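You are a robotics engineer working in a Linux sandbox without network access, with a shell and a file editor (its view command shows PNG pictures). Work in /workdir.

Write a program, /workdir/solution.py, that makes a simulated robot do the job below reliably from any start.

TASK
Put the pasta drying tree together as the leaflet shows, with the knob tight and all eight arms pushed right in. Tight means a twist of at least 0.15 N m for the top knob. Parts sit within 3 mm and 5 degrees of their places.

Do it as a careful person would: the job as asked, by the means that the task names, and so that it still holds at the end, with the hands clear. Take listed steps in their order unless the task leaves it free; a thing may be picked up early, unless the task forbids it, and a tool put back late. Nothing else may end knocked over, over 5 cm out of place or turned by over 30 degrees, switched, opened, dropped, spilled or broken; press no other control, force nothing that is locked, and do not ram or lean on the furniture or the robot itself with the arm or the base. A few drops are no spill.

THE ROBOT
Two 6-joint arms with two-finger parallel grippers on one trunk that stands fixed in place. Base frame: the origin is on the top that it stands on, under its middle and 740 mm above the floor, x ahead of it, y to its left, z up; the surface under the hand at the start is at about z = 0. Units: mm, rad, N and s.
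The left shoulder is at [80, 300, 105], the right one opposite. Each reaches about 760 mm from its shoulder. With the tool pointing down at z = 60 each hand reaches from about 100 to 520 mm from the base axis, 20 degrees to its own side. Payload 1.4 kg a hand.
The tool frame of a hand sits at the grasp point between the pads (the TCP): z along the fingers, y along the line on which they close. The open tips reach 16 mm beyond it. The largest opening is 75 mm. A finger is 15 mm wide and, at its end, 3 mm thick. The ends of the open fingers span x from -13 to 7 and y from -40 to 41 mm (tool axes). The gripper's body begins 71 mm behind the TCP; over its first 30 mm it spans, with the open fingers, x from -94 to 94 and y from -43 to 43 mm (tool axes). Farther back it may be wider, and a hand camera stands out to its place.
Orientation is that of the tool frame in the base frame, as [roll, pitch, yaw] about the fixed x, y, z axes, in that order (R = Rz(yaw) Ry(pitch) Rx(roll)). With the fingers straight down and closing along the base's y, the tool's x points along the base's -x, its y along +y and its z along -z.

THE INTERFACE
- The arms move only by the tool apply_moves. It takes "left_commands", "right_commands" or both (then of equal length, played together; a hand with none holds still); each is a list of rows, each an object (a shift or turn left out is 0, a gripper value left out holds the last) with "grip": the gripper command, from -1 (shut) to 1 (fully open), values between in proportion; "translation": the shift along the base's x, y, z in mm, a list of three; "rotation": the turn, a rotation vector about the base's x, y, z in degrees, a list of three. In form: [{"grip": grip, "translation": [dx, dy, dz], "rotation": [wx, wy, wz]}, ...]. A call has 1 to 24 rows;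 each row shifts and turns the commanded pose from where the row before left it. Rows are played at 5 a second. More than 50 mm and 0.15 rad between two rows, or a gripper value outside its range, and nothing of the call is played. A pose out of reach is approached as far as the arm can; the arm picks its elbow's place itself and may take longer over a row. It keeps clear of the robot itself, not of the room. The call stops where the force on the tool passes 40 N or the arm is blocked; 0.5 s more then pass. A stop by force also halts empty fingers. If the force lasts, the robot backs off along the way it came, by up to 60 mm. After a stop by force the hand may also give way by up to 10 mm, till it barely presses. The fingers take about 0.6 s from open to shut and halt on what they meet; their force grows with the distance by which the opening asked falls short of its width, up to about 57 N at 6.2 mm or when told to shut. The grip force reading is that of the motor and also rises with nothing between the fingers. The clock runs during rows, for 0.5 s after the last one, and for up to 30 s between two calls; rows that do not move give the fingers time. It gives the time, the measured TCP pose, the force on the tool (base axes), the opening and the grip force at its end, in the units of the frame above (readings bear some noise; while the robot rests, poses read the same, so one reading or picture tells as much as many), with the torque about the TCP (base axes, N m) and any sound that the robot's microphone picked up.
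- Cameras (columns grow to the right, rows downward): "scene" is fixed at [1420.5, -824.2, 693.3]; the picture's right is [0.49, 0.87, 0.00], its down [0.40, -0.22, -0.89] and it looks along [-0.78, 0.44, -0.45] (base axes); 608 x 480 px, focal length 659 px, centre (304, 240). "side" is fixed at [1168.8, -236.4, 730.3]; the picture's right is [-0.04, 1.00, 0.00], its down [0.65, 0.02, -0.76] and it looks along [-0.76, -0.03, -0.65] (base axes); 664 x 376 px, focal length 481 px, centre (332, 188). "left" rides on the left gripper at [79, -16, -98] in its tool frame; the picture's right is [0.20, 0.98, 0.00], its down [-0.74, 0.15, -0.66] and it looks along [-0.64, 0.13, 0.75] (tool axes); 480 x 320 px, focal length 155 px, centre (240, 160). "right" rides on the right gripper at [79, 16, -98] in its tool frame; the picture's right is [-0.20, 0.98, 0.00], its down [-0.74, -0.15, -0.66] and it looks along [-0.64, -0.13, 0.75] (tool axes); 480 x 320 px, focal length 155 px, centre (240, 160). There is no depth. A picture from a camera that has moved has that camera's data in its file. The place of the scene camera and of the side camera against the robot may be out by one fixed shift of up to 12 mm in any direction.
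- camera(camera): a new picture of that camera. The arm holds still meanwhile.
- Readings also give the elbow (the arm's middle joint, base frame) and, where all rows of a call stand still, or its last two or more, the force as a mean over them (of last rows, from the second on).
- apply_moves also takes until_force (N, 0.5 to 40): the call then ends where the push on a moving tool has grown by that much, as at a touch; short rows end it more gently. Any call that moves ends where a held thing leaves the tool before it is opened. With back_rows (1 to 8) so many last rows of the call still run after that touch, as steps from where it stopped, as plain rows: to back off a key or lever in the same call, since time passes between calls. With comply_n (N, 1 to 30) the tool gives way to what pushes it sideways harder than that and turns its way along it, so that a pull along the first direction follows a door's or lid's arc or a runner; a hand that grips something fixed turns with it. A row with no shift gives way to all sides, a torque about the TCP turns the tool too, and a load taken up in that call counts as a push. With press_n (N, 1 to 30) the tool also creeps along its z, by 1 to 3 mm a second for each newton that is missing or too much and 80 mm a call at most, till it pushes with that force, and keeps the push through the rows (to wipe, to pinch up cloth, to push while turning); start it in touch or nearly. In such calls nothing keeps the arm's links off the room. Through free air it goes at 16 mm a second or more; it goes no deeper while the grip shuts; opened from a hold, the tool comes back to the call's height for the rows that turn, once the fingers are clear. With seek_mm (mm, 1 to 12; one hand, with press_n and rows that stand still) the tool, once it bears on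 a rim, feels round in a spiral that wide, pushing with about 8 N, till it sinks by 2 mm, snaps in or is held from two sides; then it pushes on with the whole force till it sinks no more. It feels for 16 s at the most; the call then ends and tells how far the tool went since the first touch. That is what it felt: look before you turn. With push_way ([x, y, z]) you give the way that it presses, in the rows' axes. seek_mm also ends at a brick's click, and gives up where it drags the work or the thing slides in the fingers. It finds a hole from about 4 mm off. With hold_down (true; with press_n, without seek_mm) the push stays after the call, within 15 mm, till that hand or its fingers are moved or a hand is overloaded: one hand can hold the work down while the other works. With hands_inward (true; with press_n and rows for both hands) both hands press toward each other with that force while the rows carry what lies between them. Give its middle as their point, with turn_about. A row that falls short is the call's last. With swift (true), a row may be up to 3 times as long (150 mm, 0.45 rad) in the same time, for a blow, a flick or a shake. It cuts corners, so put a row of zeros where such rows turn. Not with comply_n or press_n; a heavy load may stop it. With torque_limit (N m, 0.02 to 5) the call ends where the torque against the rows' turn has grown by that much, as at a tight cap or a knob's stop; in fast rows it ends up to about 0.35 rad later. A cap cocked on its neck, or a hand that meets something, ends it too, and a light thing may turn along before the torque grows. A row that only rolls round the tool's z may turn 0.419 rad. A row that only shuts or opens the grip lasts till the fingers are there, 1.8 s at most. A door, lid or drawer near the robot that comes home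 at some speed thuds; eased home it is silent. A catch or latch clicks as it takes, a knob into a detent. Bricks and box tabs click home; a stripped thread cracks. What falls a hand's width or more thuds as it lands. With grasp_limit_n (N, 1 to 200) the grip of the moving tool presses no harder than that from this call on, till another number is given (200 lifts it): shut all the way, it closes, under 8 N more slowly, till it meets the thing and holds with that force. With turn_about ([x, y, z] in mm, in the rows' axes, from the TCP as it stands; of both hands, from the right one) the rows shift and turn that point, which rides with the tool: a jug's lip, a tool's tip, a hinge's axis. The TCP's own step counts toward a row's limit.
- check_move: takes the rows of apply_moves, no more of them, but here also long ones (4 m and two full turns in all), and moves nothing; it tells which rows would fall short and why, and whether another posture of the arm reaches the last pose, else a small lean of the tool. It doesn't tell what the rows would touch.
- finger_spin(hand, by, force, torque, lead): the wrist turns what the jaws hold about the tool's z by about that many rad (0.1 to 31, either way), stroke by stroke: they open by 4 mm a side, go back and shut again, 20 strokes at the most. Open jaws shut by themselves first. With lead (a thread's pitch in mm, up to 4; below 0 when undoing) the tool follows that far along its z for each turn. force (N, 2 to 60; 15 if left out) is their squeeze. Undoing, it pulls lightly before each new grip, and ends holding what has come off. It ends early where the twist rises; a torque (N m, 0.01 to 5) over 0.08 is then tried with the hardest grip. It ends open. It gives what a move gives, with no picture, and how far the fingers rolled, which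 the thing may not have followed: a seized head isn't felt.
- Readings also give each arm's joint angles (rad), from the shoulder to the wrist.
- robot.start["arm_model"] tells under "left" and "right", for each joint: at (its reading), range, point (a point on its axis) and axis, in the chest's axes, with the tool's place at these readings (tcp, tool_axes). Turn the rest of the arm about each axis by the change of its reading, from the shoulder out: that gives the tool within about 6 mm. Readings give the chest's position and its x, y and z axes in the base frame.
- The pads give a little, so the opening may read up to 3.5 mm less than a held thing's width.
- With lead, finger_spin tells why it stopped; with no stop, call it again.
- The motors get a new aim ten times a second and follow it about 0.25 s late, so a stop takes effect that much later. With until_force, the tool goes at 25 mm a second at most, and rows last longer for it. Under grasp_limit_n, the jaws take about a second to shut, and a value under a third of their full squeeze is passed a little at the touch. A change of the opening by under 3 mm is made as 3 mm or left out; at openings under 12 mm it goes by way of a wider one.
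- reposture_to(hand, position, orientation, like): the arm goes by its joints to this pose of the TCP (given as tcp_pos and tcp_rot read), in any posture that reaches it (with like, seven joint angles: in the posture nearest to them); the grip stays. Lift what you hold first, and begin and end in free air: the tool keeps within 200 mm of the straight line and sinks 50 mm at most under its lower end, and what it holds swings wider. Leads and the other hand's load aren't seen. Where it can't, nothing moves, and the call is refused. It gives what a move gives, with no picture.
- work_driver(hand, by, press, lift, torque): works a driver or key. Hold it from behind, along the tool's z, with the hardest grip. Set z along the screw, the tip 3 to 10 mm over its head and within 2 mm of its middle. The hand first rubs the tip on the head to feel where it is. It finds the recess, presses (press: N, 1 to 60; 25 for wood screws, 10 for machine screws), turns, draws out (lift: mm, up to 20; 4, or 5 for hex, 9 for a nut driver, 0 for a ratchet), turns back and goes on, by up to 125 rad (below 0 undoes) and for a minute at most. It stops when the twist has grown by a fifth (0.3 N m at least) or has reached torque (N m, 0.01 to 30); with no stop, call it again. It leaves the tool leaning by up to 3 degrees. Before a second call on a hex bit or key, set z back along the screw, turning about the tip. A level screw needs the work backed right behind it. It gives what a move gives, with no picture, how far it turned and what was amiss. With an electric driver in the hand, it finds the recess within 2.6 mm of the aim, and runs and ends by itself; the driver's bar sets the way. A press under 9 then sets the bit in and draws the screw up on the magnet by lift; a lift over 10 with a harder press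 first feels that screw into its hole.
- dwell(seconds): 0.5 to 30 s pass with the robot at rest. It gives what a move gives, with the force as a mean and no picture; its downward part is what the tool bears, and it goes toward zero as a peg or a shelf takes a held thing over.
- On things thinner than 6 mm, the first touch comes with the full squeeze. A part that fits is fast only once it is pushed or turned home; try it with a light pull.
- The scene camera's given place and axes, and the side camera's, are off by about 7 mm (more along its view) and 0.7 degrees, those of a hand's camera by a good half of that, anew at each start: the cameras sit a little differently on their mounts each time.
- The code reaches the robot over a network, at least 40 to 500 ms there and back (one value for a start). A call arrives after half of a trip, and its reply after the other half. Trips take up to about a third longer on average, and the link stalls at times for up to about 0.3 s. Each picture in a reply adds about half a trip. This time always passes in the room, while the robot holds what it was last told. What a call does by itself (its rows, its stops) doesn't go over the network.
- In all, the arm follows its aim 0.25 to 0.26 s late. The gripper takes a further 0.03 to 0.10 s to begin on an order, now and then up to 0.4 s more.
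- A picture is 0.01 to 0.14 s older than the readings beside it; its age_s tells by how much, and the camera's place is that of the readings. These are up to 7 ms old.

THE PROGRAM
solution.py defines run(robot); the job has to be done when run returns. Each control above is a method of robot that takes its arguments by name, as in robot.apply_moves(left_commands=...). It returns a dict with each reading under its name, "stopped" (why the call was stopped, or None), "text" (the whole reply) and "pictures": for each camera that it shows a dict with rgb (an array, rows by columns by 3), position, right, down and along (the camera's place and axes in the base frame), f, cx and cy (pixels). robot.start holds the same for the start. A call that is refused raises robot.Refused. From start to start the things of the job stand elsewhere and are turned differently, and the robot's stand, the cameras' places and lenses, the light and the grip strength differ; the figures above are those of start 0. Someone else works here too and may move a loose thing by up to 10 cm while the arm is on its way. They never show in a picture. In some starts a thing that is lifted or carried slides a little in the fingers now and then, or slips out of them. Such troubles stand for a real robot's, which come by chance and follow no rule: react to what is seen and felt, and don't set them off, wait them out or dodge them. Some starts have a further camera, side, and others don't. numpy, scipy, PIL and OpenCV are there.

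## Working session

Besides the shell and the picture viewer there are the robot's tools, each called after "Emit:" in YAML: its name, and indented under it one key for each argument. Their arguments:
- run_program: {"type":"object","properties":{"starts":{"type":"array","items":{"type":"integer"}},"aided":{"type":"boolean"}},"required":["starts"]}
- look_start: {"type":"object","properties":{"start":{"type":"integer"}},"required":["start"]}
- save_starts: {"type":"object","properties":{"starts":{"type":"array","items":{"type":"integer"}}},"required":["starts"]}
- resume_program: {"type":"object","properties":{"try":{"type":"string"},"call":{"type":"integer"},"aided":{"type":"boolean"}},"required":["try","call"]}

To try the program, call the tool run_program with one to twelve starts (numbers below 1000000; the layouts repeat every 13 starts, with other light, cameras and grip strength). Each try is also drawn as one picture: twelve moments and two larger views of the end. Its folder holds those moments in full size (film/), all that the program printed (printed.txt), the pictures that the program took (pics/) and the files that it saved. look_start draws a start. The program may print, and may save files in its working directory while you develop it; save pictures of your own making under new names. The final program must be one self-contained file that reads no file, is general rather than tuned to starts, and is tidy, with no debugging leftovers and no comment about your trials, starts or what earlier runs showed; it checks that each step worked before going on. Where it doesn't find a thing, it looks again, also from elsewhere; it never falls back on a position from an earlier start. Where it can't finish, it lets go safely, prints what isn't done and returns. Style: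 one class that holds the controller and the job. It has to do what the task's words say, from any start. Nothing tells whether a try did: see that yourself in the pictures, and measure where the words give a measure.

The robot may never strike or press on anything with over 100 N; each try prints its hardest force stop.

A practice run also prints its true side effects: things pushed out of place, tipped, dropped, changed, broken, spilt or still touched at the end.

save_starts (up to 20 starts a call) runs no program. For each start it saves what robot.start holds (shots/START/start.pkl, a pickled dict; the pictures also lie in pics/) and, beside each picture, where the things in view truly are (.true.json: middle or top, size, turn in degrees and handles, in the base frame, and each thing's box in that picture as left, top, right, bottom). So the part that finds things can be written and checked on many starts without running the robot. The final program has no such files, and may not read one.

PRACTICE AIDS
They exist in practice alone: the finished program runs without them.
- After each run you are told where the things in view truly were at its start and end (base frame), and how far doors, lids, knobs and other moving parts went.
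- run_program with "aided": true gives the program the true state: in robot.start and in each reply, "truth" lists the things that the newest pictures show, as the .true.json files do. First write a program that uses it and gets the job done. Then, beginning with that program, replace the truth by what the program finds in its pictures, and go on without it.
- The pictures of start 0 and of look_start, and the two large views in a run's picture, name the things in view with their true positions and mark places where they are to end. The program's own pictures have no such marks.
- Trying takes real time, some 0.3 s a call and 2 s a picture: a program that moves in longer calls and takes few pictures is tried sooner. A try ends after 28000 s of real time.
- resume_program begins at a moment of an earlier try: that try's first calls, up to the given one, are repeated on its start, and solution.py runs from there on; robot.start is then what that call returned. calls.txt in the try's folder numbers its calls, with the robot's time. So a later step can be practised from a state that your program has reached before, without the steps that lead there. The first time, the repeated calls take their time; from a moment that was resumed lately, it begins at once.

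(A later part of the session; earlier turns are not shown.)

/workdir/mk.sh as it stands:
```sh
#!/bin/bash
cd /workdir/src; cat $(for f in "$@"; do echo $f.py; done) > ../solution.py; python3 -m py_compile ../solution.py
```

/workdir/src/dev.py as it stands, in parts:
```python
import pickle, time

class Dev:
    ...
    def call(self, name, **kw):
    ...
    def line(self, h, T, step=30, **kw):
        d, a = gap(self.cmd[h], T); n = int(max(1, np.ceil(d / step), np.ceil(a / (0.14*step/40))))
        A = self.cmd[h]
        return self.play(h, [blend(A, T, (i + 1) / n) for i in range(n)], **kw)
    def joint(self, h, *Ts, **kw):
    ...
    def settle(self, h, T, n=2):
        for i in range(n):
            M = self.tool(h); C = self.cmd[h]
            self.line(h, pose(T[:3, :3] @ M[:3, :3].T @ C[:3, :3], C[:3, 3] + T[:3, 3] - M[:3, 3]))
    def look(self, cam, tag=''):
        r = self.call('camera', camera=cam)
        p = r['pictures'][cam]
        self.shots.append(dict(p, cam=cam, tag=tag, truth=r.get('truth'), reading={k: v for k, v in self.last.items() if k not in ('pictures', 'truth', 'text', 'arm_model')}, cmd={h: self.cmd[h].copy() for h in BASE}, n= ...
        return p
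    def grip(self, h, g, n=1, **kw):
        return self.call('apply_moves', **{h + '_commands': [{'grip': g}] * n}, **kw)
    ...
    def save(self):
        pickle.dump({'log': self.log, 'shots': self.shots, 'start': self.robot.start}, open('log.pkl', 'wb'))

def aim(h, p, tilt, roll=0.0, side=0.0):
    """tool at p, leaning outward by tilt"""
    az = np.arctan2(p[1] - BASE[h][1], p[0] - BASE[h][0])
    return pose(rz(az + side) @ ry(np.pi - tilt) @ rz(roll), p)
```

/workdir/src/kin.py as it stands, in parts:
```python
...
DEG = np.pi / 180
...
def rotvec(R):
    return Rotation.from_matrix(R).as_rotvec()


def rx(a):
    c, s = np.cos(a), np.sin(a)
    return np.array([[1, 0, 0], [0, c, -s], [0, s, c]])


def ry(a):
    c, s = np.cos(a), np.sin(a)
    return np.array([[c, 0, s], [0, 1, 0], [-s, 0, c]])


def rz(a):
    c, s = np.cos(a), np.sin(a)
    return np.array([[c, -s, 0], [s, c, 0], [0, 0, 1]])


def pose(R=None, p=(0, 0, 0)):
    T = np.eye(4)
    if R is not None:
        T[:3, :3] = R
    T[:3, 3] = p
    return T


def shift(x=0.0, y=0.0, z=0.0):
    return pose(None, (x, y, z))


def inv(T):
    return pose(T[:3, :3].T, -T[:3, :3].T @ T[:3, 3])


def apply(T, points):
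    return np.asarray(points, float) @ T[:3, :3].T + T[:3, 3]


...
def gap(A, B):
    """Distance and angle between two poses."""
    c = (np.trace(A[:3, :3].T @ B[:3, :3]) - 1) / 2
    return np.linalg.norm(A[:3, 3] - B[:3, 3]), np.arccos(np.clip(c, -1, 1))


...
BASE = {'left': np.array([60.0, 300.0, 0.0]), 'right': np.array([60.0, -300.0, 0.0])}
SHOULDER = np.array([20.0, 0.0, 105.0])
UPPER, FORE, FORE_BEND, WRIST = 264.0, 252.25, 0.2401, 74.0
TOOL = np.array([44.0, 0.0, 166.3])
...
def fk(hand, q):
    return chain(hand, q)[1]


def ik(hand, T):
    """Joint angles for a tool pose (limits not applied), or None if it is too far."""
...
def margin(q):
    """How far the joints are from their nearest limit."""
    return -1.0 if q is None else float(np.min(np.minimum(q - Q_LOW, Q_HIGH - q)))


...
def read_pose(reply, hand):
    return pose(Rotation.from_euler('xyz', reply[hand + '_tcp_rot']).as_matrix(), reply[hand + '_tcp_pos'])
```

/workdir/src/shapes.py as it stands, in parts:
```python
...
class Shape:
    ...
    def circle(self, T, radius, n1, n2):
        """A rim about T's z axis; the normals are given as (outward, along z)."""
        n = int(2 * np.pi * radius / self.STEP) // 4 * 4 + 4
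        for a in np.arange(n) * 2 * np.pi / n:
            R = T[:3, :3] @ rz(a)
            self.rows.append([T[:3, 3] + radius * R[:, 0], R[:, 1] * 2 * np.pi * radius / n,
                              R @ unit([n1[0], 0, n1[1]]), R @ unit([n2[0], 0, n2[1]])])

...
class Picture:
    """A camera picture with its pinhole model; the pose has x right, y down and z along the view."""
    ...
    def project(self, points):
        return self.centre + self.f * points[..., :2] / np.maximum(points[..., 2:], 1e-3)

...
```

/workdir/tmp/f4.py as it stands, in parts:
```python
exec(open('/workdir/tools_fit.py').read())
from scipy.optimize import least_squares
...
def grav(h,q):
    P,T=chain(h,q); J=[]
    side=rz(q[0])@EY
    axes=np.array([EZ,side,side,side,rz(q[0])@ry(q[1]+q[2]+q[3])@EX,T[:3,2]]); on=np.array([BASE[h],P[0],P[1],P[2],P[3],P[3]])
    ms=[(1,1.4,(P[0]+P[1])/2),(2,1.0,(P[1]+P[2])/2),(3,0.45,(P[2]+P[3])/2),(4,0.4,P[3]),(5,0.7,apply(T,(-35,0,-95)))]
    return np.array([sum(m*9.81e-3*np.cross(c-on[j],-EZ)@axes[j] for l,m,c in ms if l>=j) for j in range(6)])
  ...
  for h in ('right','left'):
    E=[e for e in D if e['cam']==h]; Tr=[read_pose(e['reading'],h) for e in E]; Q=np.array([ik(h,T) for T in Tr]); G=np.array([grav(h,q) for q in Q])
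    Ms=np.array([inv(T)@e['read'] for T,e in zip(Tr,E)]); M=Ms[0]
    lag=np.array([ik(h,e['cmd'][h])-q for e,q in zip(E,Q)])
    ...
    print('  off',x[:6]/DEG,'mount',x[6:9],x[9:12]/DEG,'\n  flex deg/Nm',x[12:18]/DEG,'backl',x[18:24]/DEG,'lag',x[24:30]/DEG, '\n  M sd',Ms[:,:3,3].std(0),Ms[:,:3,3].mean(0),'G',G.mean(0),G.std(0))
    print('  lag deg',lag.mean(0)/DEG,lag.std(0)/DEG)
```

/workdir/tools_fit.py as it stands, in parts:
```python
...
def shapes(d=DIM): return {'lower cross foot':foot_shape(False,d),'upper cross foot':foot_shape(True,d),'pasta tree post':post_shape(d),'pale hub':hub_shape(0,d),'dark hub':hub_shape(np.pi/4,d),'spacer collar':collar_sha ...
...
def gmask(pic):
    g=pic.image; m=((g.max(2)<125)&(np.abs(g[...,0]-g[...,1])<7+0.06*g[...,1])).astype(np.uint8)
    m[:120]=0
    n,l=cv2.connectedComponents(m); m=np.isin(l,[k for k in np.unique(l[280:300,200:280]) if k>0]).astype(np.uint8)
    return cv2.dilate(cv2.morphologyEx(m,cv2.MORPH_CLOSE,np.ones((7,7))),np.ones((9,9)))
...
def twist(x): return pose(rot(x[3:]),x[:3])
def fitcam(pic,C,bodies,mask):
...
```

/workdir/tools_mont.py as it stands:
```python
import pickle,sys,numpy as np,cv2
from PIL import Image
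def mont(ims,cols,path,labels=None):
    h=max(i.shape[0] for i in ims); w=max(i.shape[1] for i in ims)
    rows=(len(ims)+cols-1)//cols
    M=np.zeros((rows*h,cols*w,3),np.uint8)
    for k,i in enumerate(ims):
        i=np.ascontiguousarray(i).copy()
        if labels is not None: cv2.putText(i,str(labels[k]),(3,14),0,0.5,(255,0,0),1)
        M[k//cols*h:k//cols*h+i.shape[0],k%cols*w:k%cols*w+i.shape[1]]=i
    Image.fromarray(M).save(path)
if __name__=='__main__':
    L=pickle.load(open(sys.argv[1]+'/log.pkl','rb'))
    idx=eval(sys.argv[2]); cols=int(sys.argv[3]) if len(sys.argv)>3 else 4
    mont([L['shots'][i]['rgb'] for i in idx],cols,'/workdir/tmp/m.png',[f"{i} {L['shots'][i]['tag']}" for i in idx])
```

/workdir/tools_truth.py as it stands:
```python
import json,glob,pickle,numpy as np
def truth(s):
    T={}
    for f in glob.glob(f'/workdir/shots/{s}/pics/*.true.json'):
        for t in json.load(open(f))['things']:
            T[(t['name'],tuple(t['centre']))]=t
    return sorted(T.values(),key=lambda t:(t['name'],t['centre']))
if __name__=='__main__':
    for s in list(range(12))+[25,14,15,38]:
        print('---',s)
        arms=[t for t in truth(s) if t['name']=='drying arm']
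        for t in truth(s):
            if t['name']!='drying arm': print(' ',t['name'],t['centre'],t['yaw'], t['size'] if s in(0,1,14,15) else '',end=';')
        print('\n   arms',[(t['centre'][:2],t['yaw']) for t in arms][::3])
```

```bash
cd /workdir; python3 - <<'E'
s=open('tmp/f4.py').read()
s=s.replace("Tr=[read_pose(e['reading'],h) for e in E];","st=pickle.load(open(f'runs/{run}/log.pkl','rb'))['start']; M=inv(read_pose(st,h))@Picture(st['pictures'][h]).pose; Tr=[e['read']@inv(M) for e in E];")
s=s.replace("Ms=np.array([inv(T)@e['read'] for T,e in zip(Tr,E)]); M=Ms[0]","Ms=np.array([inv(read_pose(e['reading'],h))@e['read'] for e in E])")
s=s.replace("    print('  lag deg',lag.mean(0)/DEG,lag.std(0)/DEG)","""    print('  lag deg',lag.mean(0)/DEG,lag.std(0)/DEG)
    if h=='right' and run=='005_start4':
        for e,q,g,l,Mi in zip(E,Q,G,lag,Ms):
            qt=ik(h,e['true']@inv(M@twist(x[6:12]))); print(e['tag'].ljust(3),(qt-q)/DEG,'lag',l/DEG,'G',g[3:],'mv',np.round(gap(Mi,M)[0],1))""")
open('tmp/f4.py','w').write(s)
E
./py tmp/f4.py
```

```text
005_start4 right 0 rms mm [1.18 0.77 1.17] deg [0.31 0.2  0.16]
005_start4 right 1 rms mm [0.86 0.55 1.09] deg [0.2  0.13 0.15]
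005_start4 right 2 rms mm [0.85 0.53 1.02] deg [0.21 0.15 0.15]
005_start4 right 3 rms mm [0.53 0.57 0.87] deg [0.2  0.13 0.16]
  off [-0.09  0.36 -2.43  0.77  0.33 -2.07] mount [7.83 0.29 0.94] [ 0.16  0.05 -0.12] 
  flex deg/Nm [-0.    0.02  0.39  0.29 -0.74  6.01] backl [-0.   -0.   -0.   -0.12  0.19 -0.06] lag [-0.12 -0.07 -0.03 -0.01  0.01 -0.09] 
  M sd [1.3  3.23 1.8 ] [ 78.42  15.83 -97.42] G [ 0.    3.87  5.55  0.58 -0.03 -0.02] [0.   2.02 0.28 0.34 0.12 0.02]
  lag deg [ 0.18 -0.   -0.06 -0.1   0.04  0.12] [0.47 0.69 0.98 0.96 0.71 0.8 ]
a   [-0.32  0.23 -0.17  0.85  0.66 -1.97] lag [ 0.37 -0.54  0.96 -1.11 -0.67 -0.51] G [0.43 0.09 0.  ] mv 3.8
a   [-0.52  0.29 -0.11  0.63 -0.18 -2.54] lag [ 0.41  0.8  -1.15 -0.66  0.94  1.18] G [ 0.7  -0.2  -0.03] mv 5.7
a   [-0.03  0.44 -0.19  0.89  0.66 -2.02] lag [-0.01  0.85 -1.15  1.21 -0.66 -0.58] G [ 0.62 -0.12 -0.03] mv 6.1
a   [ 0.07  0.45 -0.49  0.89  0.32 -1.83] lag [-0.17 -0.82  1.12 -1.02 -0.9  -0.97] G [ 0.46  0.2  -0.02] mv 5.2
rev [ 0.11  0.3  -0.36  0.86  0.32 -1.84] lag [-0.19 -0.49 -1.17 -0.95 -0.79 -0.28] G [ 0.42  0.2  -0.02] mv 1.4
rev [-0.28  0.42 -0.5   0.83  0.17 -2.05] lag [-0.33  0.94  0.7   0.87  0.5  -0.05] G [ 0.53  0.2  -0.02] mv 1.4
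set [ 0.06  0.37 -0.46  0.8   0.25 -1.88] lag [-0.46  0.05 -0.12  0.73 -0.45 -0.59] G [ 0.45  0.2  -0.02] mv 0.8
a   [-0.45  0.3   0.16  0.47 -0.04 -2.6 ] lag [ 0.27  0.03 -0.85 -1.02  1.16  1.17] G [ 0.81 -0.22 -0.04] mv 5.1
a   [-0.39  0.25  0.17  0.55  0.31 -2.1 ] lag [ 1.04 -0.05 -1.09  0.56 -0.38  0.14] G [ 0.28 -0.15  0.02] mv 2.6
a   [ 0.41  0.35 -0.13  0.96  0.98 -2.11] lag [-0.09  0.59 -0.97  0.65 -0.39  1.07] G [ 0.52  0.03 -0.02] mv 4.7
a   [-0.    0.37 -0.25  0.72  0.3  -1.94] lag [-0.43 -0.94  1.49 -1.5  -0.66 -1.23] G [ 0.46  0.   -0.  ] mv 6.9
rev [ 0.03  0.38 -0.24  0.68  0.3  -2.07] lag [-1.16 -1.22  0.08 -1.43 -0.89 -1.39] G [ 0.42 -0.   -0.  ] mv 0.8
rev [-0.38  0.39 -0.34  0.68  0.03 -2.24] lag [0.01 0.55 0.37 1.13 0.41 0.39] G [ 0.53  0.01 -0.  ] mv 1.1
set [-0.22  0.28 -0.23  0.66  0.23 -2.09] lag [0.14 0.57 0.43 0.07 0.17 0.01] G [ 0.46  0.   -0.  ] mv 0.3
a   [-0.29  0.42 -0.29  1.06  0.34 -2.11] lag [ 0.8   0.7  -1.42 -0.73 -0.34 -0.45] G [ 0.52 -0.03  0.02] mv 3.7
a   [-0.38  0.29  0.02  0.48  0.38 -2.34] lag [ 0.58 -0.57  0.77  0.7   0.92  1.2 ] G [ 0.26 -0.03  0.  ] mv 3.5
a   [-0.14  0.47 -0.16  0.72  0.44 -1.93] lag [ 0.7   0.72 -1.4   1.17  1.08 -0.3 ] G [ 0.27 -0.09  0.01] mv 5.2
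a   [ 0.26  0.71 -0.75  1.28  0.34 -2.18] lag [-0.26  0.93 -0.83 -0.99  0.8   0.88] G [ 0.67 -0.17 -0.03] mv 5.8
rev [ 0.17  0.84 -0.72  1.23  0.4  -2.04] lag [ 0.23 -0.52 -1.6  -0.49 -0.48 -0.05] G [ 0.63 -0.19 -0.03] mv 6.7
rev [-0.09  0.69 -0.76  1.22  0.33 -2.18] lag [ 0.37  0.93 -0.23  1.83  0.85  0.94] G [ 0.74 -0.17 -0.04] mv 3.8
set [-0.    0.75 -0.78  1.3   0.37 -2.08] lag [ 0.11  0.32 -0.72 -0.44 -0.01 -0.24] G [ 0.66 -0.18 -0.03] mv 0.7
a   [-0.05  0.28 -0.29  0.87  0.28 -2.04] lag [-0.38 -1.17  1.48  0.63 -0.9  -1.18] G [ 0.65  0.02 -0.02] mv 6.4
a   [ 0.13  0.43 -0.28  0.79  0.33 -1.76] lag [ 0.71 -0.64  0.68  0.63  0.92 -0.33] G [ 0.51 -0.08  0.02] mv 4.3
a   [-0.33  0.38 -0.06  0.68  0.43 -2.3 ] lag [ 0.75 -0.79  0.87  0.18 -0.46  1.15] G [ 0.39 -0.02  0.02] mv 2.8
a   [-0.02  0.12  0.38  0.58  0.13 -2.84] lag [ 1.01  0.07  0.2  -0.66  1.22  1.48] G [ 1.28 -0.09 -0.06] mv 4.2
rev [ 0.33  0.13  0.43  0.55  0.29 -2.63] lag [-0.25 -0.88 -0.64 -0.84 -0.67 -0.29] G [ 1.25 -0.1  -0.05] mv 2.1
rev [-0.02  0.03  0.42  0.44  0.16 -2.8 ] lag [0.33 0.01 0.87 1.38 0.62 0.98] G [ 1.3  -0.08 -0.06] mv 1.9
set [ 0.22  0.1   0.43  0.45  0.33 -2.61] lag [ 0.32  0.27  0.4   0.46  0.07 -0.04] G [ 1.27 -0.09 -0.06] mv 0.8
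a   [-0.15  0.44 -0.51  1.28  0.53 -2.15] lag [ 0.44  0.54  0.75 -1.22 -0.77 -0.27] G [ 0.82  0.17 -0.04] mv 4.7
a   [-0.33  0.39 -0.07  0.99  0.39 -2.43] lag [-0.11 -0.82  1.16 -1.39  0.64 -0.76] G [ 0.9   0.1  -0.04] mv 2.8
a   [-0.26  0.36  0.11  0.69  0.36 -2.4 ] lag [ 0.22 -0.2  -1.26  1.07  0.87  0.97] G [ 0.83 -0.02 -0.04] mv 4.4
a   [ 0.1   0.33 -0.4   0.71  0.42 -1.8 ] lag [ 0.17  0.87 -1.17  0.64 -0.32 -0.38] G [ 0.06 -0.06  0.01] mv 4.8
rev [ 0.02  0.49 -0.48  0.86  0.38 -1.95] lag [-0.08 -1.12 -0.92 -0.67 -0.44 -0.13] G [-0.01 -0.06  0.01] mv 0.7
rev [-0.28  0.4  -0.55  0.82  0.21 -2.06] lag [0.78 0.05 1.61 0.33 0.89 1.01] G [ 0.11 -0.05  0.01] mv 2.2
set [-0.07  0.35 -0.43  0.8   0.36 -1.91] lag [ 0.2   0.16  0.98 -0.34 -0.38 -0.19] G [ 0.03 -0.06  0.01] mv 0.6
a   [-0.43  0.22  0.07  0.47  0.36 -2.31] lag [ 0.89 -0.31  0.34 -0.63  0.83  1.32] G [ 0.21 -0.03  0.  ] mv 3.6
a   [ 0.26  0.19  0.02  1.1   0.69 -2.54] lag [-0.37  0.93 -0.97 -1.83 -0.68  0.93] G [ 1.1   0.09 -0.05] mv 5.2
005_start4 left 0 rms mm [2.88 3.21 1.92] deg [0.45 0.31 0.64]
005_start4 left 1 rms mm [2.5  3.06 2.01] deg [0.39 0.29 0.49]
005_start4 left 2 rms mm [2.55 3.19 1.89] deg [0.46 0.32 0.49]
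005_start4 left 3 rms mm [2.55 3.03 1.71] deg [0.48 0.25 0.44]
  off [-0.74 -0.76 -0.75 -0.75 -0.66 -0.51] mount [2.16 0.72 6.59] [ 0.09 -0.36 -0.39] 
  flex deg/Nm [ 0.    0.11  0.17  0.06 -0.99 -5.3 ] backl [-0.    0.13  0.    0.15  0.43 -0.12] lag [ 0.01 -0.04  0.02 -0.06  0.07 -0.08] 
  M sd [1.35 2.66 1.43] [ 77.93 -16.32 -98.39] G [ 0.    3.95  5.56  0.77 -0.02 -0.01] [0.   2.43 0.35 0.36 0.12 0.03]
  lag deg [-0.02 -0.14  0.29 -0.01  0.04  0.16] [0.5  0.7  0.88 1.07 0.91 0.8 ]
005_start17 right 0 rms mm [1.52 0.89 0.89] deg [0.35 0.28 0.23]
005_start17 right 1 rms mm [1.33 0.73 0.9 ] deg [0.22 0.15 0.15]
005_start17 right 2 rms mm [1.34 0.7  0.87] deg [0.19 0.18 0.16]
005_start17 right 3 rms mm [0.87 0.61 0.74] deg [0.22 0.12 0.16]
  off [-0.04  0.56 -2.73  0.84  0.34 -1.71] mount [-1.82 -0.48 -6.3 ] [-0.23  0.41  0.4 ] 
  flex deg/Nm [-0.    0.    0.42  0.22 -0.34 11.91] backl [-0.    0.    0.   -0.09  0.05 -0.26] lag [-0.16 -0.05 -0.05 -0.03 -0.11 -0.15] 
  M sd [1.   1.95 1.4 ] [ 78.74  15.89 -97.75] G [ 0.    3.86  5.55  0.58 -0.03 -0.02] [0.   2.02 0.28 0.34 0.12 0.02]
  lag deg [ 0.17  0.13 -0.11 -0.09  0.04  0.05] [0.45 0.75 1.03 1.13 1.03 1.41]
005_start17 left 0 rms mm [1.93 3.09 2.23] deg [0.45 0.41 0.45]
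005_start17 left 1 rms mm [2.15 2.41 1.87] deg [0.39 0.22 0.37]
005_start17 left 2 rms mm [2.09 2.43 1.79] deg [0.47 0.22 0.33]
005_start17 left 3 rms mm [2.14 2.16 1.68] deg [0.43 0.21 0.38]
  off [-0.74 -0.53 -0.92 -0.81 -0.63 -0.25] mount [ 3.4  -4.15  0.91] [ 0.18  0.05 -0.04] 
  flex deg/Nm [ 0.    0.1   0.16  0.1  -0.98 -4.34] backl [ 0.    0.19  0.    0.31  0.39 -0.15] lag [-0.1  -0.07  0.01 -0.12 -0.05 -0.15] 
  M sd [0.97 1.55 0.88] [ 78.43 -16.27 -98.73] G [ 0.    3.95  5.56  0.76 -0.02 -0.01] [0.   2.44 0.35 0.36 0.12 0.03]
  lag deg [ 0.07 -0.22  0.28 -0.13  0.11  0.21] [0.36 0.65 0.89 1.25 1.06 1.07]
```

```bash
cd /workdir; cat > tmp/f5.py <<'E'
exec(open('/workdir/tmp/f4.py').read().split("for run in")[0])
def fk2(h,q,e):
    # e: per-link small twists (7 x 6)
    T=pose(None,BASE[h])@twist(e[0])@pose(rz(q[0]))@shift(*SHOULDER)@twist(e[1])@pose(ry(q[1]))@shift(z=UPPER)@twist(e[2])@pose(ry(q[2]-FORE_BEND))@shift(z=FORE)@twist(e[3])@pose(ry(q[3]+FORE_BEND))@shift(z=WRIST)@twist(e[4])@pose(rx(q[4]))@twist(e[5])@pose(rz(q[5]))@shift(*TOOL)
    return T
for run in ('005_start4','005_start17'):
  D=pickle.load(open(f'tmp/cal_{run}.pkl','rb')); st=pickle.load(open(f'runs/{run}/log.pkl','rb'))['start']
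  for h in ('right','left'):
    E=[e for e in D if e['cam']==h]; M=inv(read_pose(st,h))@Picture(st['pictures'][h]).pose; Tr=[e['read']@inv(M) for e in E]; Q=np.array([ik(h,T) for T in Tr]); G=np.array([grav(h,q) for q in Q])
    lag=np.array([ik(h,e['cmd'][h])-q for e,q in zip(E,Q)])
    W=[np.linalg.cholesky(np.linalg.inv(e['cov']+np.diag([.3**2]*3+[(.1*DEG)**2]*3))).T for e in E]
    def errs(x,mode):
        out=[]; e6=np.zeros((6,6)); dd=x[:6]+x[12:18]*G+x[18:24]*np.tanh(lag/0.003)
        if 'b' in mode: e6[0]=x[24:30]
        if 'l' in mode: e6[1:]=x[30:60].reshape(5,6)
        if 's' in mode: dd=dd+x[60:66]*(Q-Q.mean(0))
        if 'h' in mode: dd=dd+x[66:72]*np.sin(Q)+x[72:78]*np.cos(Q)
        for e,q in zip(E,Q+dd):
            Z=inv(fk2(h,q,e6)@M@twist(x[6:12]))@e['true']; out.append(np.r_[Z[:3,3],rotvec(Z[:3,:3])])
        return np.array(out)
    sd=np.r_[[.05]*6,[4]*3,[.007]*3,[.01]*6,[.01]*6,([5]*3+[.02]*3)*6,[.02]*18]
    for mode in ('','b','s','h','bl'):
        f=lambda x: np.r_[np.concatenate([w@r for w,r in zip(W,errs(x*sd,mode))]),x]
        o=least_squares(f,np.zeros(78),loss='soft_l1',f_scale=2,max_nfev=8); x=o.x*sd; r=errs(x,mode)
        print(run,h,mode,round(o.cost),'rms mm',np.median(np.abs(r[:,:3]),0)*1.48,'deg',np.median(np.abs(r[:,3:]),0)*1.48/DEG)
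        if mode=='b': print('   off',x[:6]/DEG,'base',x[24:27],x[27:30]/DEG,'flex',x[12:18]/DEG)
        if mode=='s': print('   scale',x[60:66]*100)
        if mode=='h': print('   sin',x[66:72]/DEG,'cos',x[72:78]/DEG)
E
time ./py tmp/f5.py
```

```text
005_start4 right  222 rms mm [0.8  0.61 0.81] deg [0.21 0.13 0.15]
005_start4 right b 112 rms mm [0.53 0.47 0.31] deg [0.14 0.14 0.15]
   off [ 0.01  0.28 -0.15  0.61 -0.27 -1.67] base [ 4.69 -1.37  0.44] [-0.24 -0.65  0.  ] flex [0.   0.02 0.09 0.23 0.1  0.02]
005_start4 right s 192 rms mm [0.82 0.6  0.86] deg [0.14 0.12 0.13]
   scale [ 0.31 -3.01  0.26  0.51 -0.97 -0.14]
005_start4 right h 171 rms mm [0.66 0.55 0.9 ] deg [0.13 0.13 0.13]
   sin [-0.14 -0.26  0.15 -0.37 -0.24 -0.11] cos [-0.35 -0.95 -0.21 -0.62  0.93  0.13]
005_start4 right bl 193 rms mm [1.1  0.62 0.65] deg [0.2  0.09 0.12]
005_start4 left  428 rms mm [2.6  2.72 1.67] deg [0.41 0.26 0.6 ]
005_start4 left b 127 rms mm [0.9  0.85 0.7 ] deg [0.08 0.15 0.1 ]
   off [-0.1   0.65 -0.53 -0.96 -0.12 -0.36] base [-2.91  1.89 -1.01] [ 0.19 -0.87 -0.02] flex [-0.    0.05  0.05  0.11  0.1   0.  ]
005_start4 left s 349 rms mm [2.28 2.78 1.83] deg [0.42 0.27 0.39]
   scale [ 1.32 -3.78  0.06 -0.26  0.03  0.51]
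005_start4 left h 390 rms mm [2.27 3.37 1.93] deg [0.6  0.22 0.38]
   sin [ 0.29 -0.05  0.1  -0.11 -0.11  0.28] cos [ 0.35 -0.01  0.07  0.12 -0.12  0.15]
005_start4 left bl 75 rms mm [0.63 0.3  0.37] deg [0.07 0.12 0.1 ]
005_start17 right  332 rms mm [1.07 0.9  0.93] deg [0.31 0.21 0.19]
005_start17 right b 209 rms mm [0.73 0.69 0.77] deg [0.13 0.27 0.18]
   off [-0.16  0.49 -0.68  0.59 -0.27 -1.71] base [ 2.97 -0.74  1.39] [-0.15 -0.68 -0.03] flex [0.   0.02 0.14 0.12 0.02 0.01]
005_start17 right s 302 rms mm [0.93 0.92 0.68] deg [0.25 0.16 0.14]
   scale [ 0.43 -0.32  0.51 -0.2   0.24 -0.42]
005_start17 right h 297 rms mm [0.93 0.94 0.67] deg [0.25 0.19 0.13]
   sin [ 0.17 -0.14 -0.24 -0.04  0.13 -0.29] cos [-0.19 -0.16 -0.23  0.11  0.09  0.1 ]
005_start17 right bl 83 rms mm [0.46 0.23 0.39] deg [0.08 0.12 0.07]
005_start17 left  367 rms mm [2.29 2.67 1.82] deg [0.42 0.23 0.5 ]
005_start17 left b 118 rms mm [1.08 0.67 0.63] deg [0.15 0.18 0.16]
   off [-0.19  0.55 -2.37 -0.6  -0.25 -0.14] base [-2.23  1.42 -0.24] [-0.03 -0.92 -0.03] flex [-0.    0.07  0.35  0.03  1.4   0.04]
005_start17 left s 303 rms mm [1.04 2.24 1.79] deg [0.4  0.24 0.28]
   scale [ 1.39 -3.3  -0.16  0.06  0.2   0.41]
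005_start17 left h 286 rms mm [1.12 2.13 1.62] deg [0.36 0.25 0.25]
   sin [ 0.3  -2.7   0.32  0.46  0.19  0.3 ] cos [ 0.85  0.46 -0.09  0.53 -0.34  0.26]
005_start17 left bl 99 rms mm [0.91 0.56 0.49] deg [0.13 0.15 0.16]
real	0m59.863s
user	0m59.744s
sys	0m0.080s
```

```bash
cd /workdir
python3 - <<'E'
s=open('src/dev.py').read()
s=s.replace("import pickle, time\n","import pickle, time, builtins\n_f = open('log.txt', 'w')\ndef print(*a, **k): builtins.print(*a, file=_f, flush=True)\n")
open('src/dev.py','w').write(s)
E
cat > src/e3.py <<'E'
def run(robot):
    d = Dev(robot)
    rng = np.random.default_rng(3)
    def check(h, Ts):
        rows = []; A = d.cmd[h]
        for T in Ts:
            rows.append({'translation': (T[:3, 3] - A[:3, 3]).tolist(), 'rotation': (rotvec(T[:3, :3] @ A[:3, :3].T) / DEG).tolist()}); A = T
        return robot.check_move(**{h + '_commands': rows})['text']
    try:
        for h in ('right', 'left'):
            d.joint(h, aim(h, np.array([330, BASE[h][1] * 0.6, 110]), 0))
            for g in (1, 0.2, -0.5, -1):
                d.grip(h, g, 5); d.look(h, 'own'); print(h, g, d.last[h + '_gripper_width'], d.last[h + '_grasp_force'])
            d.grip(h, 1)
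        M = inv(read_pose(robot.start, 'left')) @ Picture(robot.start['pictures']['left']).pose
        d.joint('left', aim('left', np.array([330, 300, 300]), 60 * DEG))
        for roll in (0, 90):
            TR = aim('right', np.array([300, -40, 135]), 85 * DEG, roll * DEG)
            d.joint('right', TR); d.settle('right', TR)
            c = apply(TR, (0, 0, -70)); best = []
            for i in range(20000):
                T = aim('left', c + [rng.uniform(-150, 150), rng.uniform(0, 250), rng.uniform(60, 200)], rng.uniform(10, 90) * DEG, rng.uniform(-110, 110) * DEG, rng.uniform(-60, 60) * DEG)
                if margin(ik('left', T)) < 0.1 or np.linalg.norm(T[:3, 3] - c) < 170 or T[2, 3] < 230: continue
                X = apply(inv(T @ M), c)
                if abs(X[0]) < 0.4 * X[2] and -0.7 < X[1] / X[2] < -0.35: best.append((-(T @ M)[2, 3] / np.linalg.norm(X) + np.linalg.norm(X) / 150, i, T))
            best.sort()
            for _, _, T in (best[0], best[len(best) // 3]):
                d.joint('left', T); d.call('dwell', seconds=1); d.look('left', 'other')
            d.look('scene'); d.look('side')
            d.joint('left', aim('left', np.array([330, 300, 300]), 60 * DEG))
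        d.joint('right', aim('right', np.array([400, -300, 300]), 60 * DEG))
        out = []
        for h in ('right', 'left'):
            q0 = ik(h, d.cmd[h]); n = 0
            while n < 250:
                if n % 2: p = BASE[h] + rz(rng.uniform(-2.4, 2.4)) @ [rng.uniform(80, 260), 0, rng.uniform(10, 300)]
                else: p = np.array([rng.uniform(-200, 150), np.sign(BASE[h][1]) * rng.uniform(-50, 180), rng.uniform(10, 200)])
                q = ik(h, aim(h, p, rng.uniform(-30, 80) * DEG, rng.uniform(-115, 115) * DEG, rng.uniform(-40, 40) * DEG))
                if margin(q) < 0.03: continue
                qs = [q0 + (q - q0) * s for s in 1 - np.linspace(1, 0, 25)[1:] ** 1.5]; n += 1
                try: out.append((h, qs, check(h, [fk(h, a) for a in qs])))
                except robot.Refused as e: print(e)
        pickle.dump(out, open('self.pkl', 'wb'))
    finally:
        d.save()
E
./mk.sh kin shapes dev e3
```

```text
(no output)
```

Emit:
run_program:
  starts: [4]
  aided: true

```text
start 4: the program ran to its end; ended at 218 s after 546 calls; force stops 0; side effects: none; picture: runs/006_start4/film.png
truly, at the start (base frame, mm): lower cross foot middle [258.0, -188.0, 15.0], turned 29.0 degrees; upper cross foot middle [237.0, -33.0, 15.0], turned -169.0 degrees; pasta tree post middle [213.0, -524.0, 14.0], turned 80.0 degrees; pale hub middle [210.0, -359.0, 13.0], turned -81.0 degrees; drying arm middle [286.0, -733.0, 18.0], turned 102.0 degrees; drying arm middle [280.0, -701.0, 18.0], turned 102.0 degrees; drying arm middle [273.0, -670.0, 18.0], turned 102.0 degrees; drying arm middle [266.0, -639.0, 18.0], turned 102.0 degrees; dark hub middle [138.0, -751.0, 13.0], turned -150.0 degrees; drying arm middle [276.0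, 57.0, 18.0], turned 95.0 degrees; drying arm middle [273.0, 89.0, 18.0], turned 95.0 degrees; drying arm middle [270.0, 121.0, 18.0], turned 95.0 degrees; drying arm middle [267.0, 153.0, 18.0], turned 95.0 degrees; spacer collar middle [104.0, 97.0, 15.0], turned 165.0 degrees; top knob middle [311.0, 218.0, 18.0], turned 149.0 degrees; dowel rest middle [272.0, 104.0, 8.0], turned -175.0 degrees
truly, at the end (base frame, mm): lower cross foot middle [258.0, -188.0, 15.0], turned 29.0 degrees; upper cross foot middle [237.0, -33.0, 15.0], turned -169.0 degrees; pasta tree post middle [213.0, -524.0, 14.0], turned 80.0 degrees; pale hub middle [210.0, -359.0, 13.0], turned -81.0 degrees; drying arm middle [286.0, -733.0, 18.0], turned 102.0 degrees; drying arm middle [280.0, -701.0, 18.0], turned 102.0 degrees; drying arm middle [273.0, -670.0, 18.0], turned 102.0 degrees; drying arm middle [266.0, -639.0, 18.0], turned 102.0 degrees; dark hub middle [138.0, -751.0, 13.0], turned -150.0 degrees; drying arm middle [276.0, 57.0, 18.0], turned 95.0 degrees; drying arm middle [273.0, 89.0, 18.0], turned 95.0 degrees; drying arm middle [270.0, 121.0, 18.0], turned 95.0 degrees; drying arm middle [267.0, 153.0, 18.0], turned 95.0 degrees; spacer collar middle [104.0, 97.0, 15.0], turned 165.0 degrees; top knob middle [311.0, 218.0, 18.0], turned 149.0 degrees; dowel rest middle [272.0, 104.0, 8.0], turned -175.0 degrees
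```

```bash
cd /workdir; cat runs/006_start4/log.txt | cut -c1-200; ./py tools_mont.py runs/006_start4 "[0,1,2,3,4,6,7,8,9,12,13]"; ./py -c "
import pickle,collections,re
o=pickle.load(open('runs/006_start4/self.pkl','rb'))
print(collections.Counter(re.sub(r'[0-9.]+','',t)[:110] for h,q,t in o).most_common(8)); print([t for h,q,t in o if 'body' in t][:2])"
```

```text
right 1 75.0 0.1
right 0.2 44.9 0.1
right -0.5 19.0 0.0
right -1 0.0 39.4
left 1 75.0 0.0
left 0.2 44.9 0.0
left -0.5 19.0 0.1
left -1 0.0 39.6
[('every row is in reach', 276), ("right hand would fall short: row , , , , , , , ,  (row : the arm would meet the robot's body; short by  mm and", 20), ("left hand would fall short: row , , , , , ,  (row : the arm would meet the robot's body; short by  mm and  rad", 16), ("left hand would fall short: row , , , , , , , , , ,  (row : the arm would meet the robot's body; short by  mm ", 16), ("right hand would fall short: row , , , , , , , , , ,  (row : the arm would meet the robot's body; short by  mm", 15), ("right hand would fall short: row , , , , , , , , ,  (row : the arm would meet the robot's body; short by  mm a", 12), ("left hand would fall short: row , , , , , , , ,  (row : the arm would meet the robot's body; short by  mm and ", 12), ("left hand would fall short: row , , , , , , ,  (row : the arm would meet the robot's body; short by  mm and  r", 12)]
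["right hand would fall short: row 16, 17, 18, 19, 20, 21, 22, 23, 24 (row 16: the arm would meet the robot's body; short by 4.0 mm and 0.017 rad; no clear posture reaches the last pose from here; it does with the tool turned by [0.227, -0.122, 0.0] rad about the base axes)", "right hand would fall short: row 12, 13, 14, 15, 16, 17, 18, 19, 20, 21, 22, 23 (row 12: the arm would meet the robot's body; short by 12.0 mm and 0.052 rad; no clear posture reaches the last pose from here; it does with the tool turned by [-0.14, -0.175, -0.471] rad about the base axes)"]
```

View /workdir/tmp/m.png

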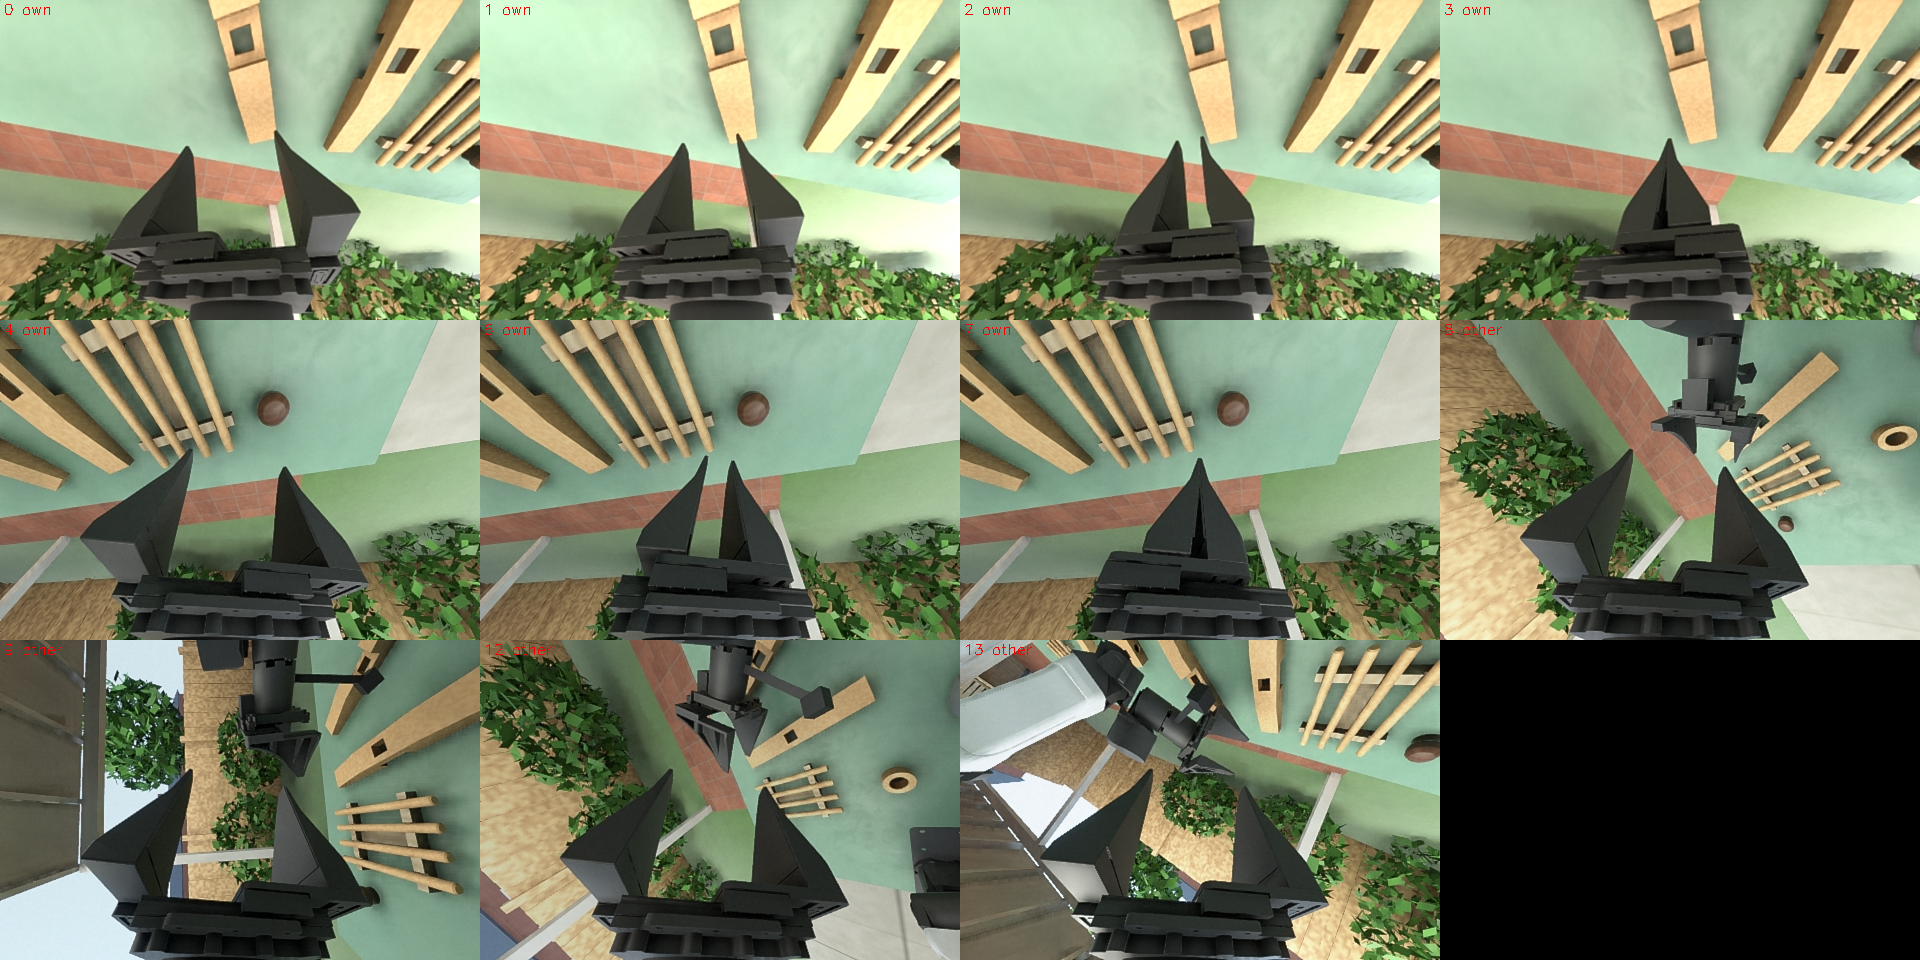

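```bash
cd /workdir; cat > tmp/g1.py <<'E'
exec(open('/workdir/tools_ba.py').read())
from tools_truth import truth
L=pickle.load(open('runs/006_start4/log.pkl','rb')); S=shapes()
TT=[t for t in truth(4) if t['name'] in S]; names=[t['name'] for t in TT]
poses=pickle.load(open('tmp/ba4.pkl','rb'))[2]; bodies=[(S[n],T) for n,T in zip(names,poses)]
ims=[]
for i,(u,v,r) in zip((8,9,12,13),((275,75,80),(270,70,80),(270,65,80),(190,70,80))):
    s=L['shots'][i]; pic=Picture(s); C=fitcam(pic,pic.pose,bodies,gmask(pic))[1]
    q=ik('right',read_pose(s['reading'],'right'))+np.array([0,.35,.3,.8,-.27,-1.7])*DEG
    T=pose(None,BASE['right'])@twist(np.array([4.7,-1.4,.4,-.24*DEG,-.65*DEG,0]))@pose(None,-BASE['right'])@fk('right',q)
    k=5.5; im=cv2.warpAffine(np.clip((pic.rgb/255.)**0.6*255,0,255).astype('u1'),np.array([[k,0,-(u-r)*k],[0,k,-(v-r)*k]]),(880,880),flags=cv2.INTER_CUBIC)
    def P(p): return tuple(((pic.project(apply(inv(C)@T,p))-[u-r,v-r])*k).astype(int).tolist())
    def box(lo,hi,c):
        for a in range(3):
            for b in (0,1):
                for d_ in (0,1):
                    p=[0,0,0]; p[(a+1)%3]=(lo,hi)[b][(a+1)%3]; p[(a+2)%3]=(lo,hi)[d_][(a+2)%3]; p1=list(p); p[a]=lo[a]; p1[a]=hi[a]; cv2.line(im,P(p),P(p1),c,1)
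    box((-75,-50,-92),(-15,50,-62),(255,0,0)); box((-73,-29,-170),(-15,29,-92),(0,0,255))
    for sy in (1,-1):
        for p in [(0,37.5*sy,0),(0,37.5*sy,16)]: cv2.circle(im,P(p),3,(255,255,0),-1)
    cv2.circle(im,P((79,16,-98)),4,(0,255,0),-1); cv2.circle(im,P((87,16,-98)),4,(0,255,255),-1)
    ims.append(im)
mont(ims,2,'tmp/m.png')
E
./py tmp/g1.py
```

```text
(no output)
```

View /workdir/tmp/m.png

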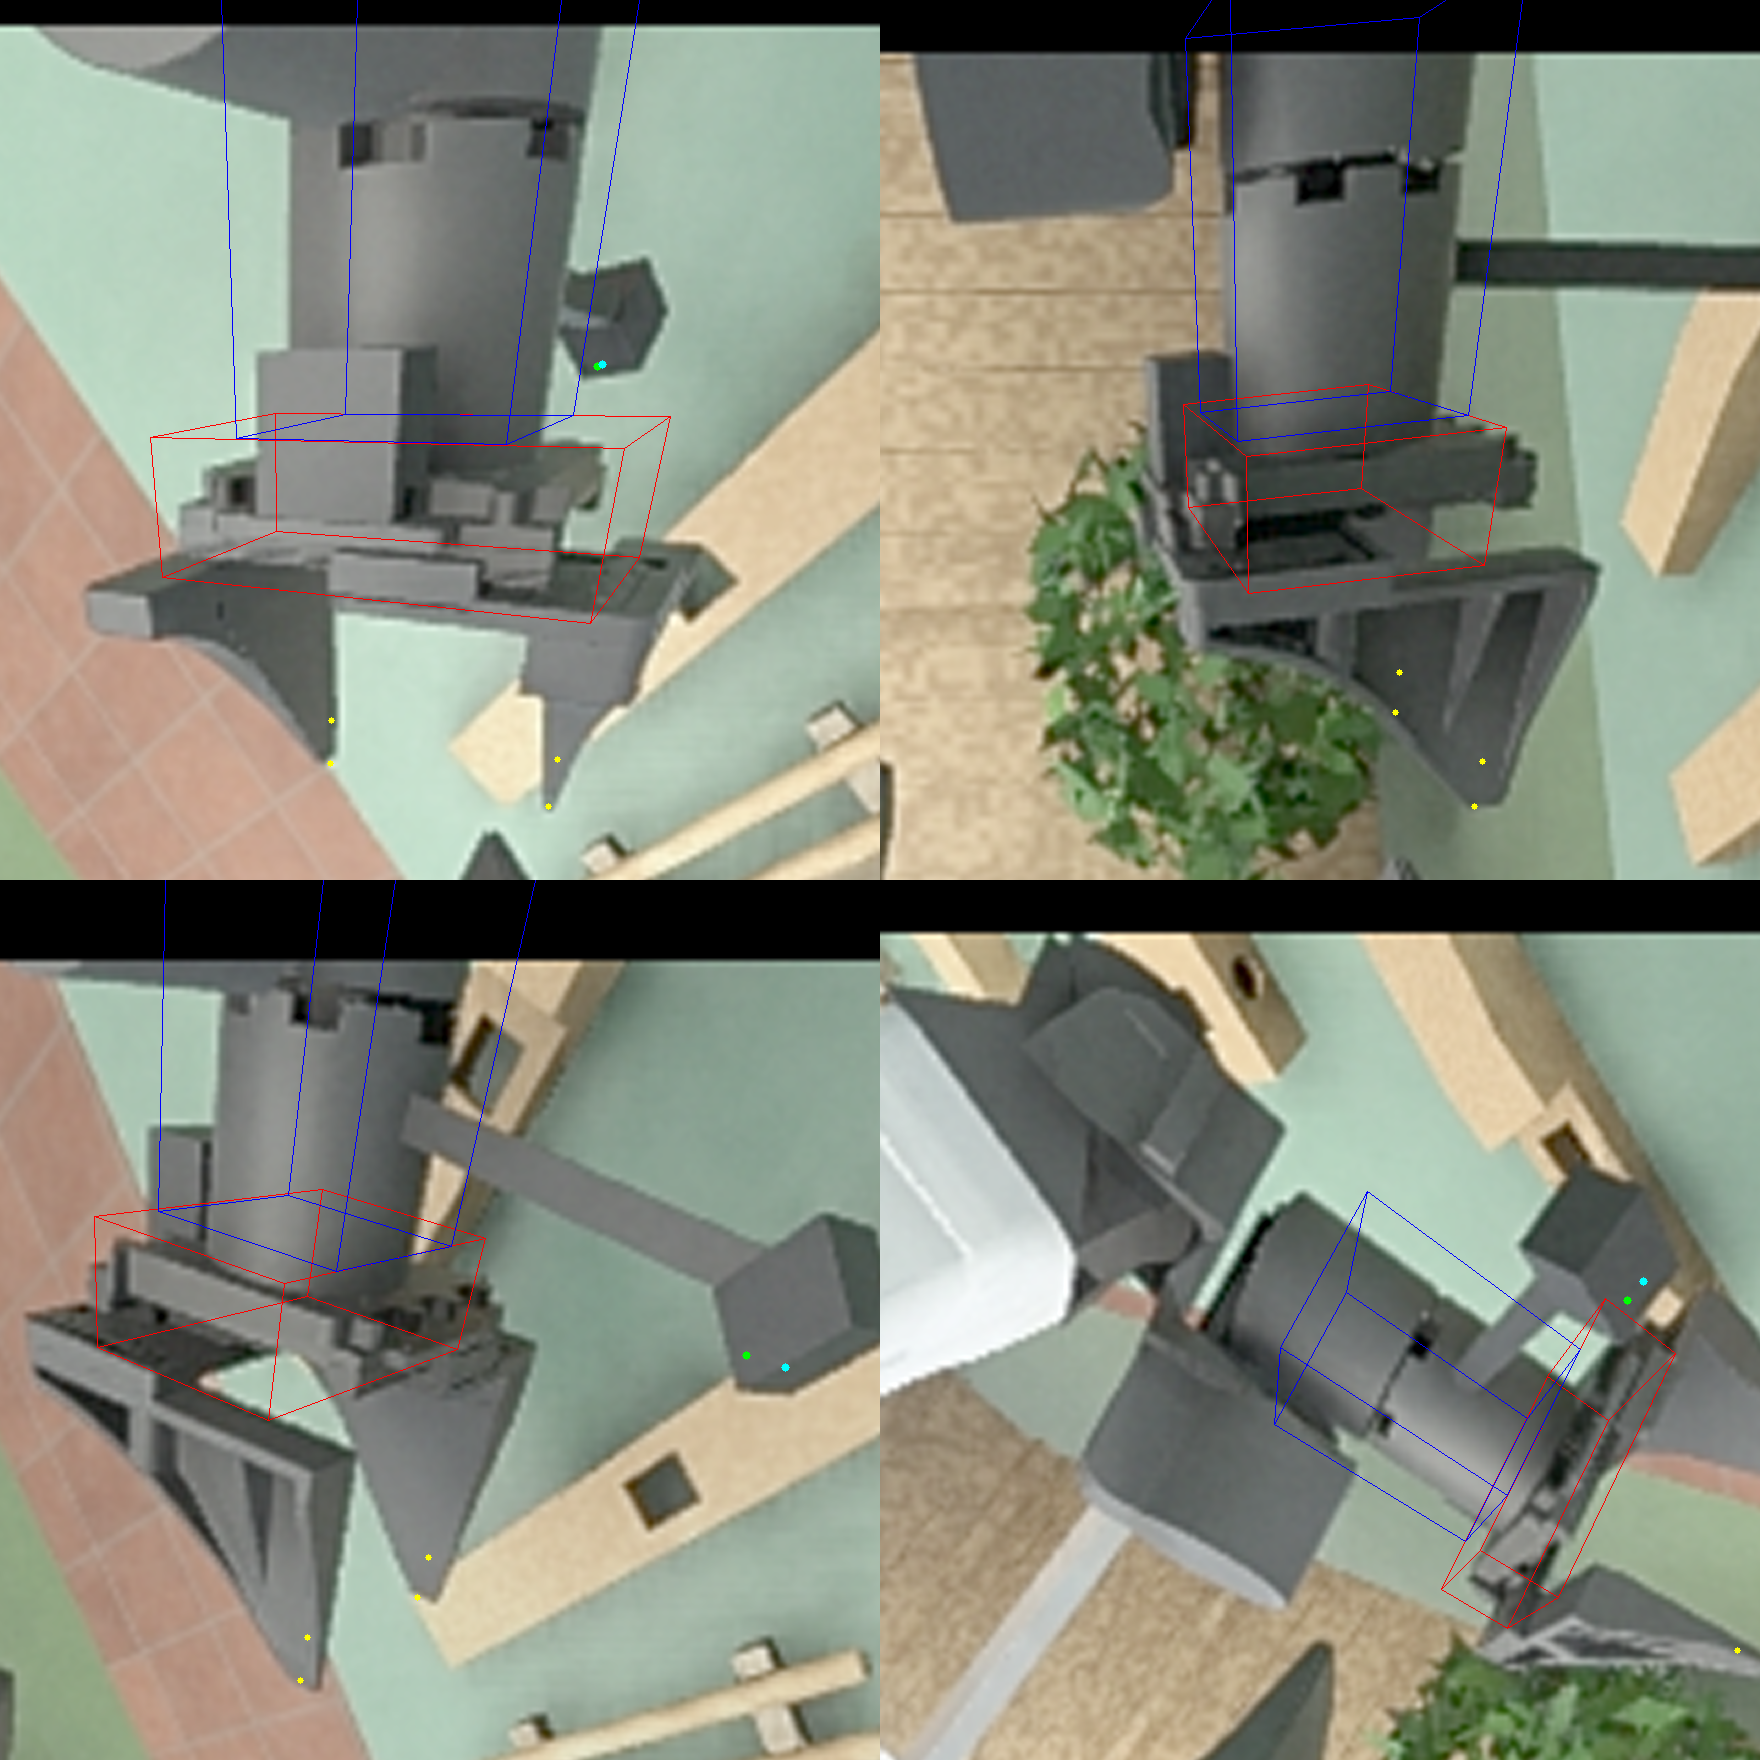

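```bash
cd /workdir; cat > tmp/g2.py <<'E'
exec(open('/workdir/tools_fit.py').read())
L=pickle.load(open('runs/006_start4/log.pkl','rb'))
ims=[]
for i in (0,2):
    a=L['shots'][i]['rgb']; k=3.5
    im=cv2.warpAffine(np.clip((a/255.)**0.6*255,0,255).astype('u1'),np.array([[k,0,-100*k],[0,k,-120*k]]),(int(270*k),700),flags=cv2.INTER_CUBIC)
    for x in range(100,370,20):
        cv2.putText(im,str(x),(int((x-100)*k),10),0,0.35,(255,0,0))
        for y in range(120,320,20): cv2.circle(im,(int((x-100)*k),int((y-120)*k)),1,(255,0,0),-1)
    for y in range(140,320,20): cv2.putText(im,str(y),(2,int((y-120)*k)),0,0.35,(255,0,0))
    ims.append(im)
mont(ims,2,'tmp/m.png')
E
./py tmp/g2.py
```

```text
(no output)
```

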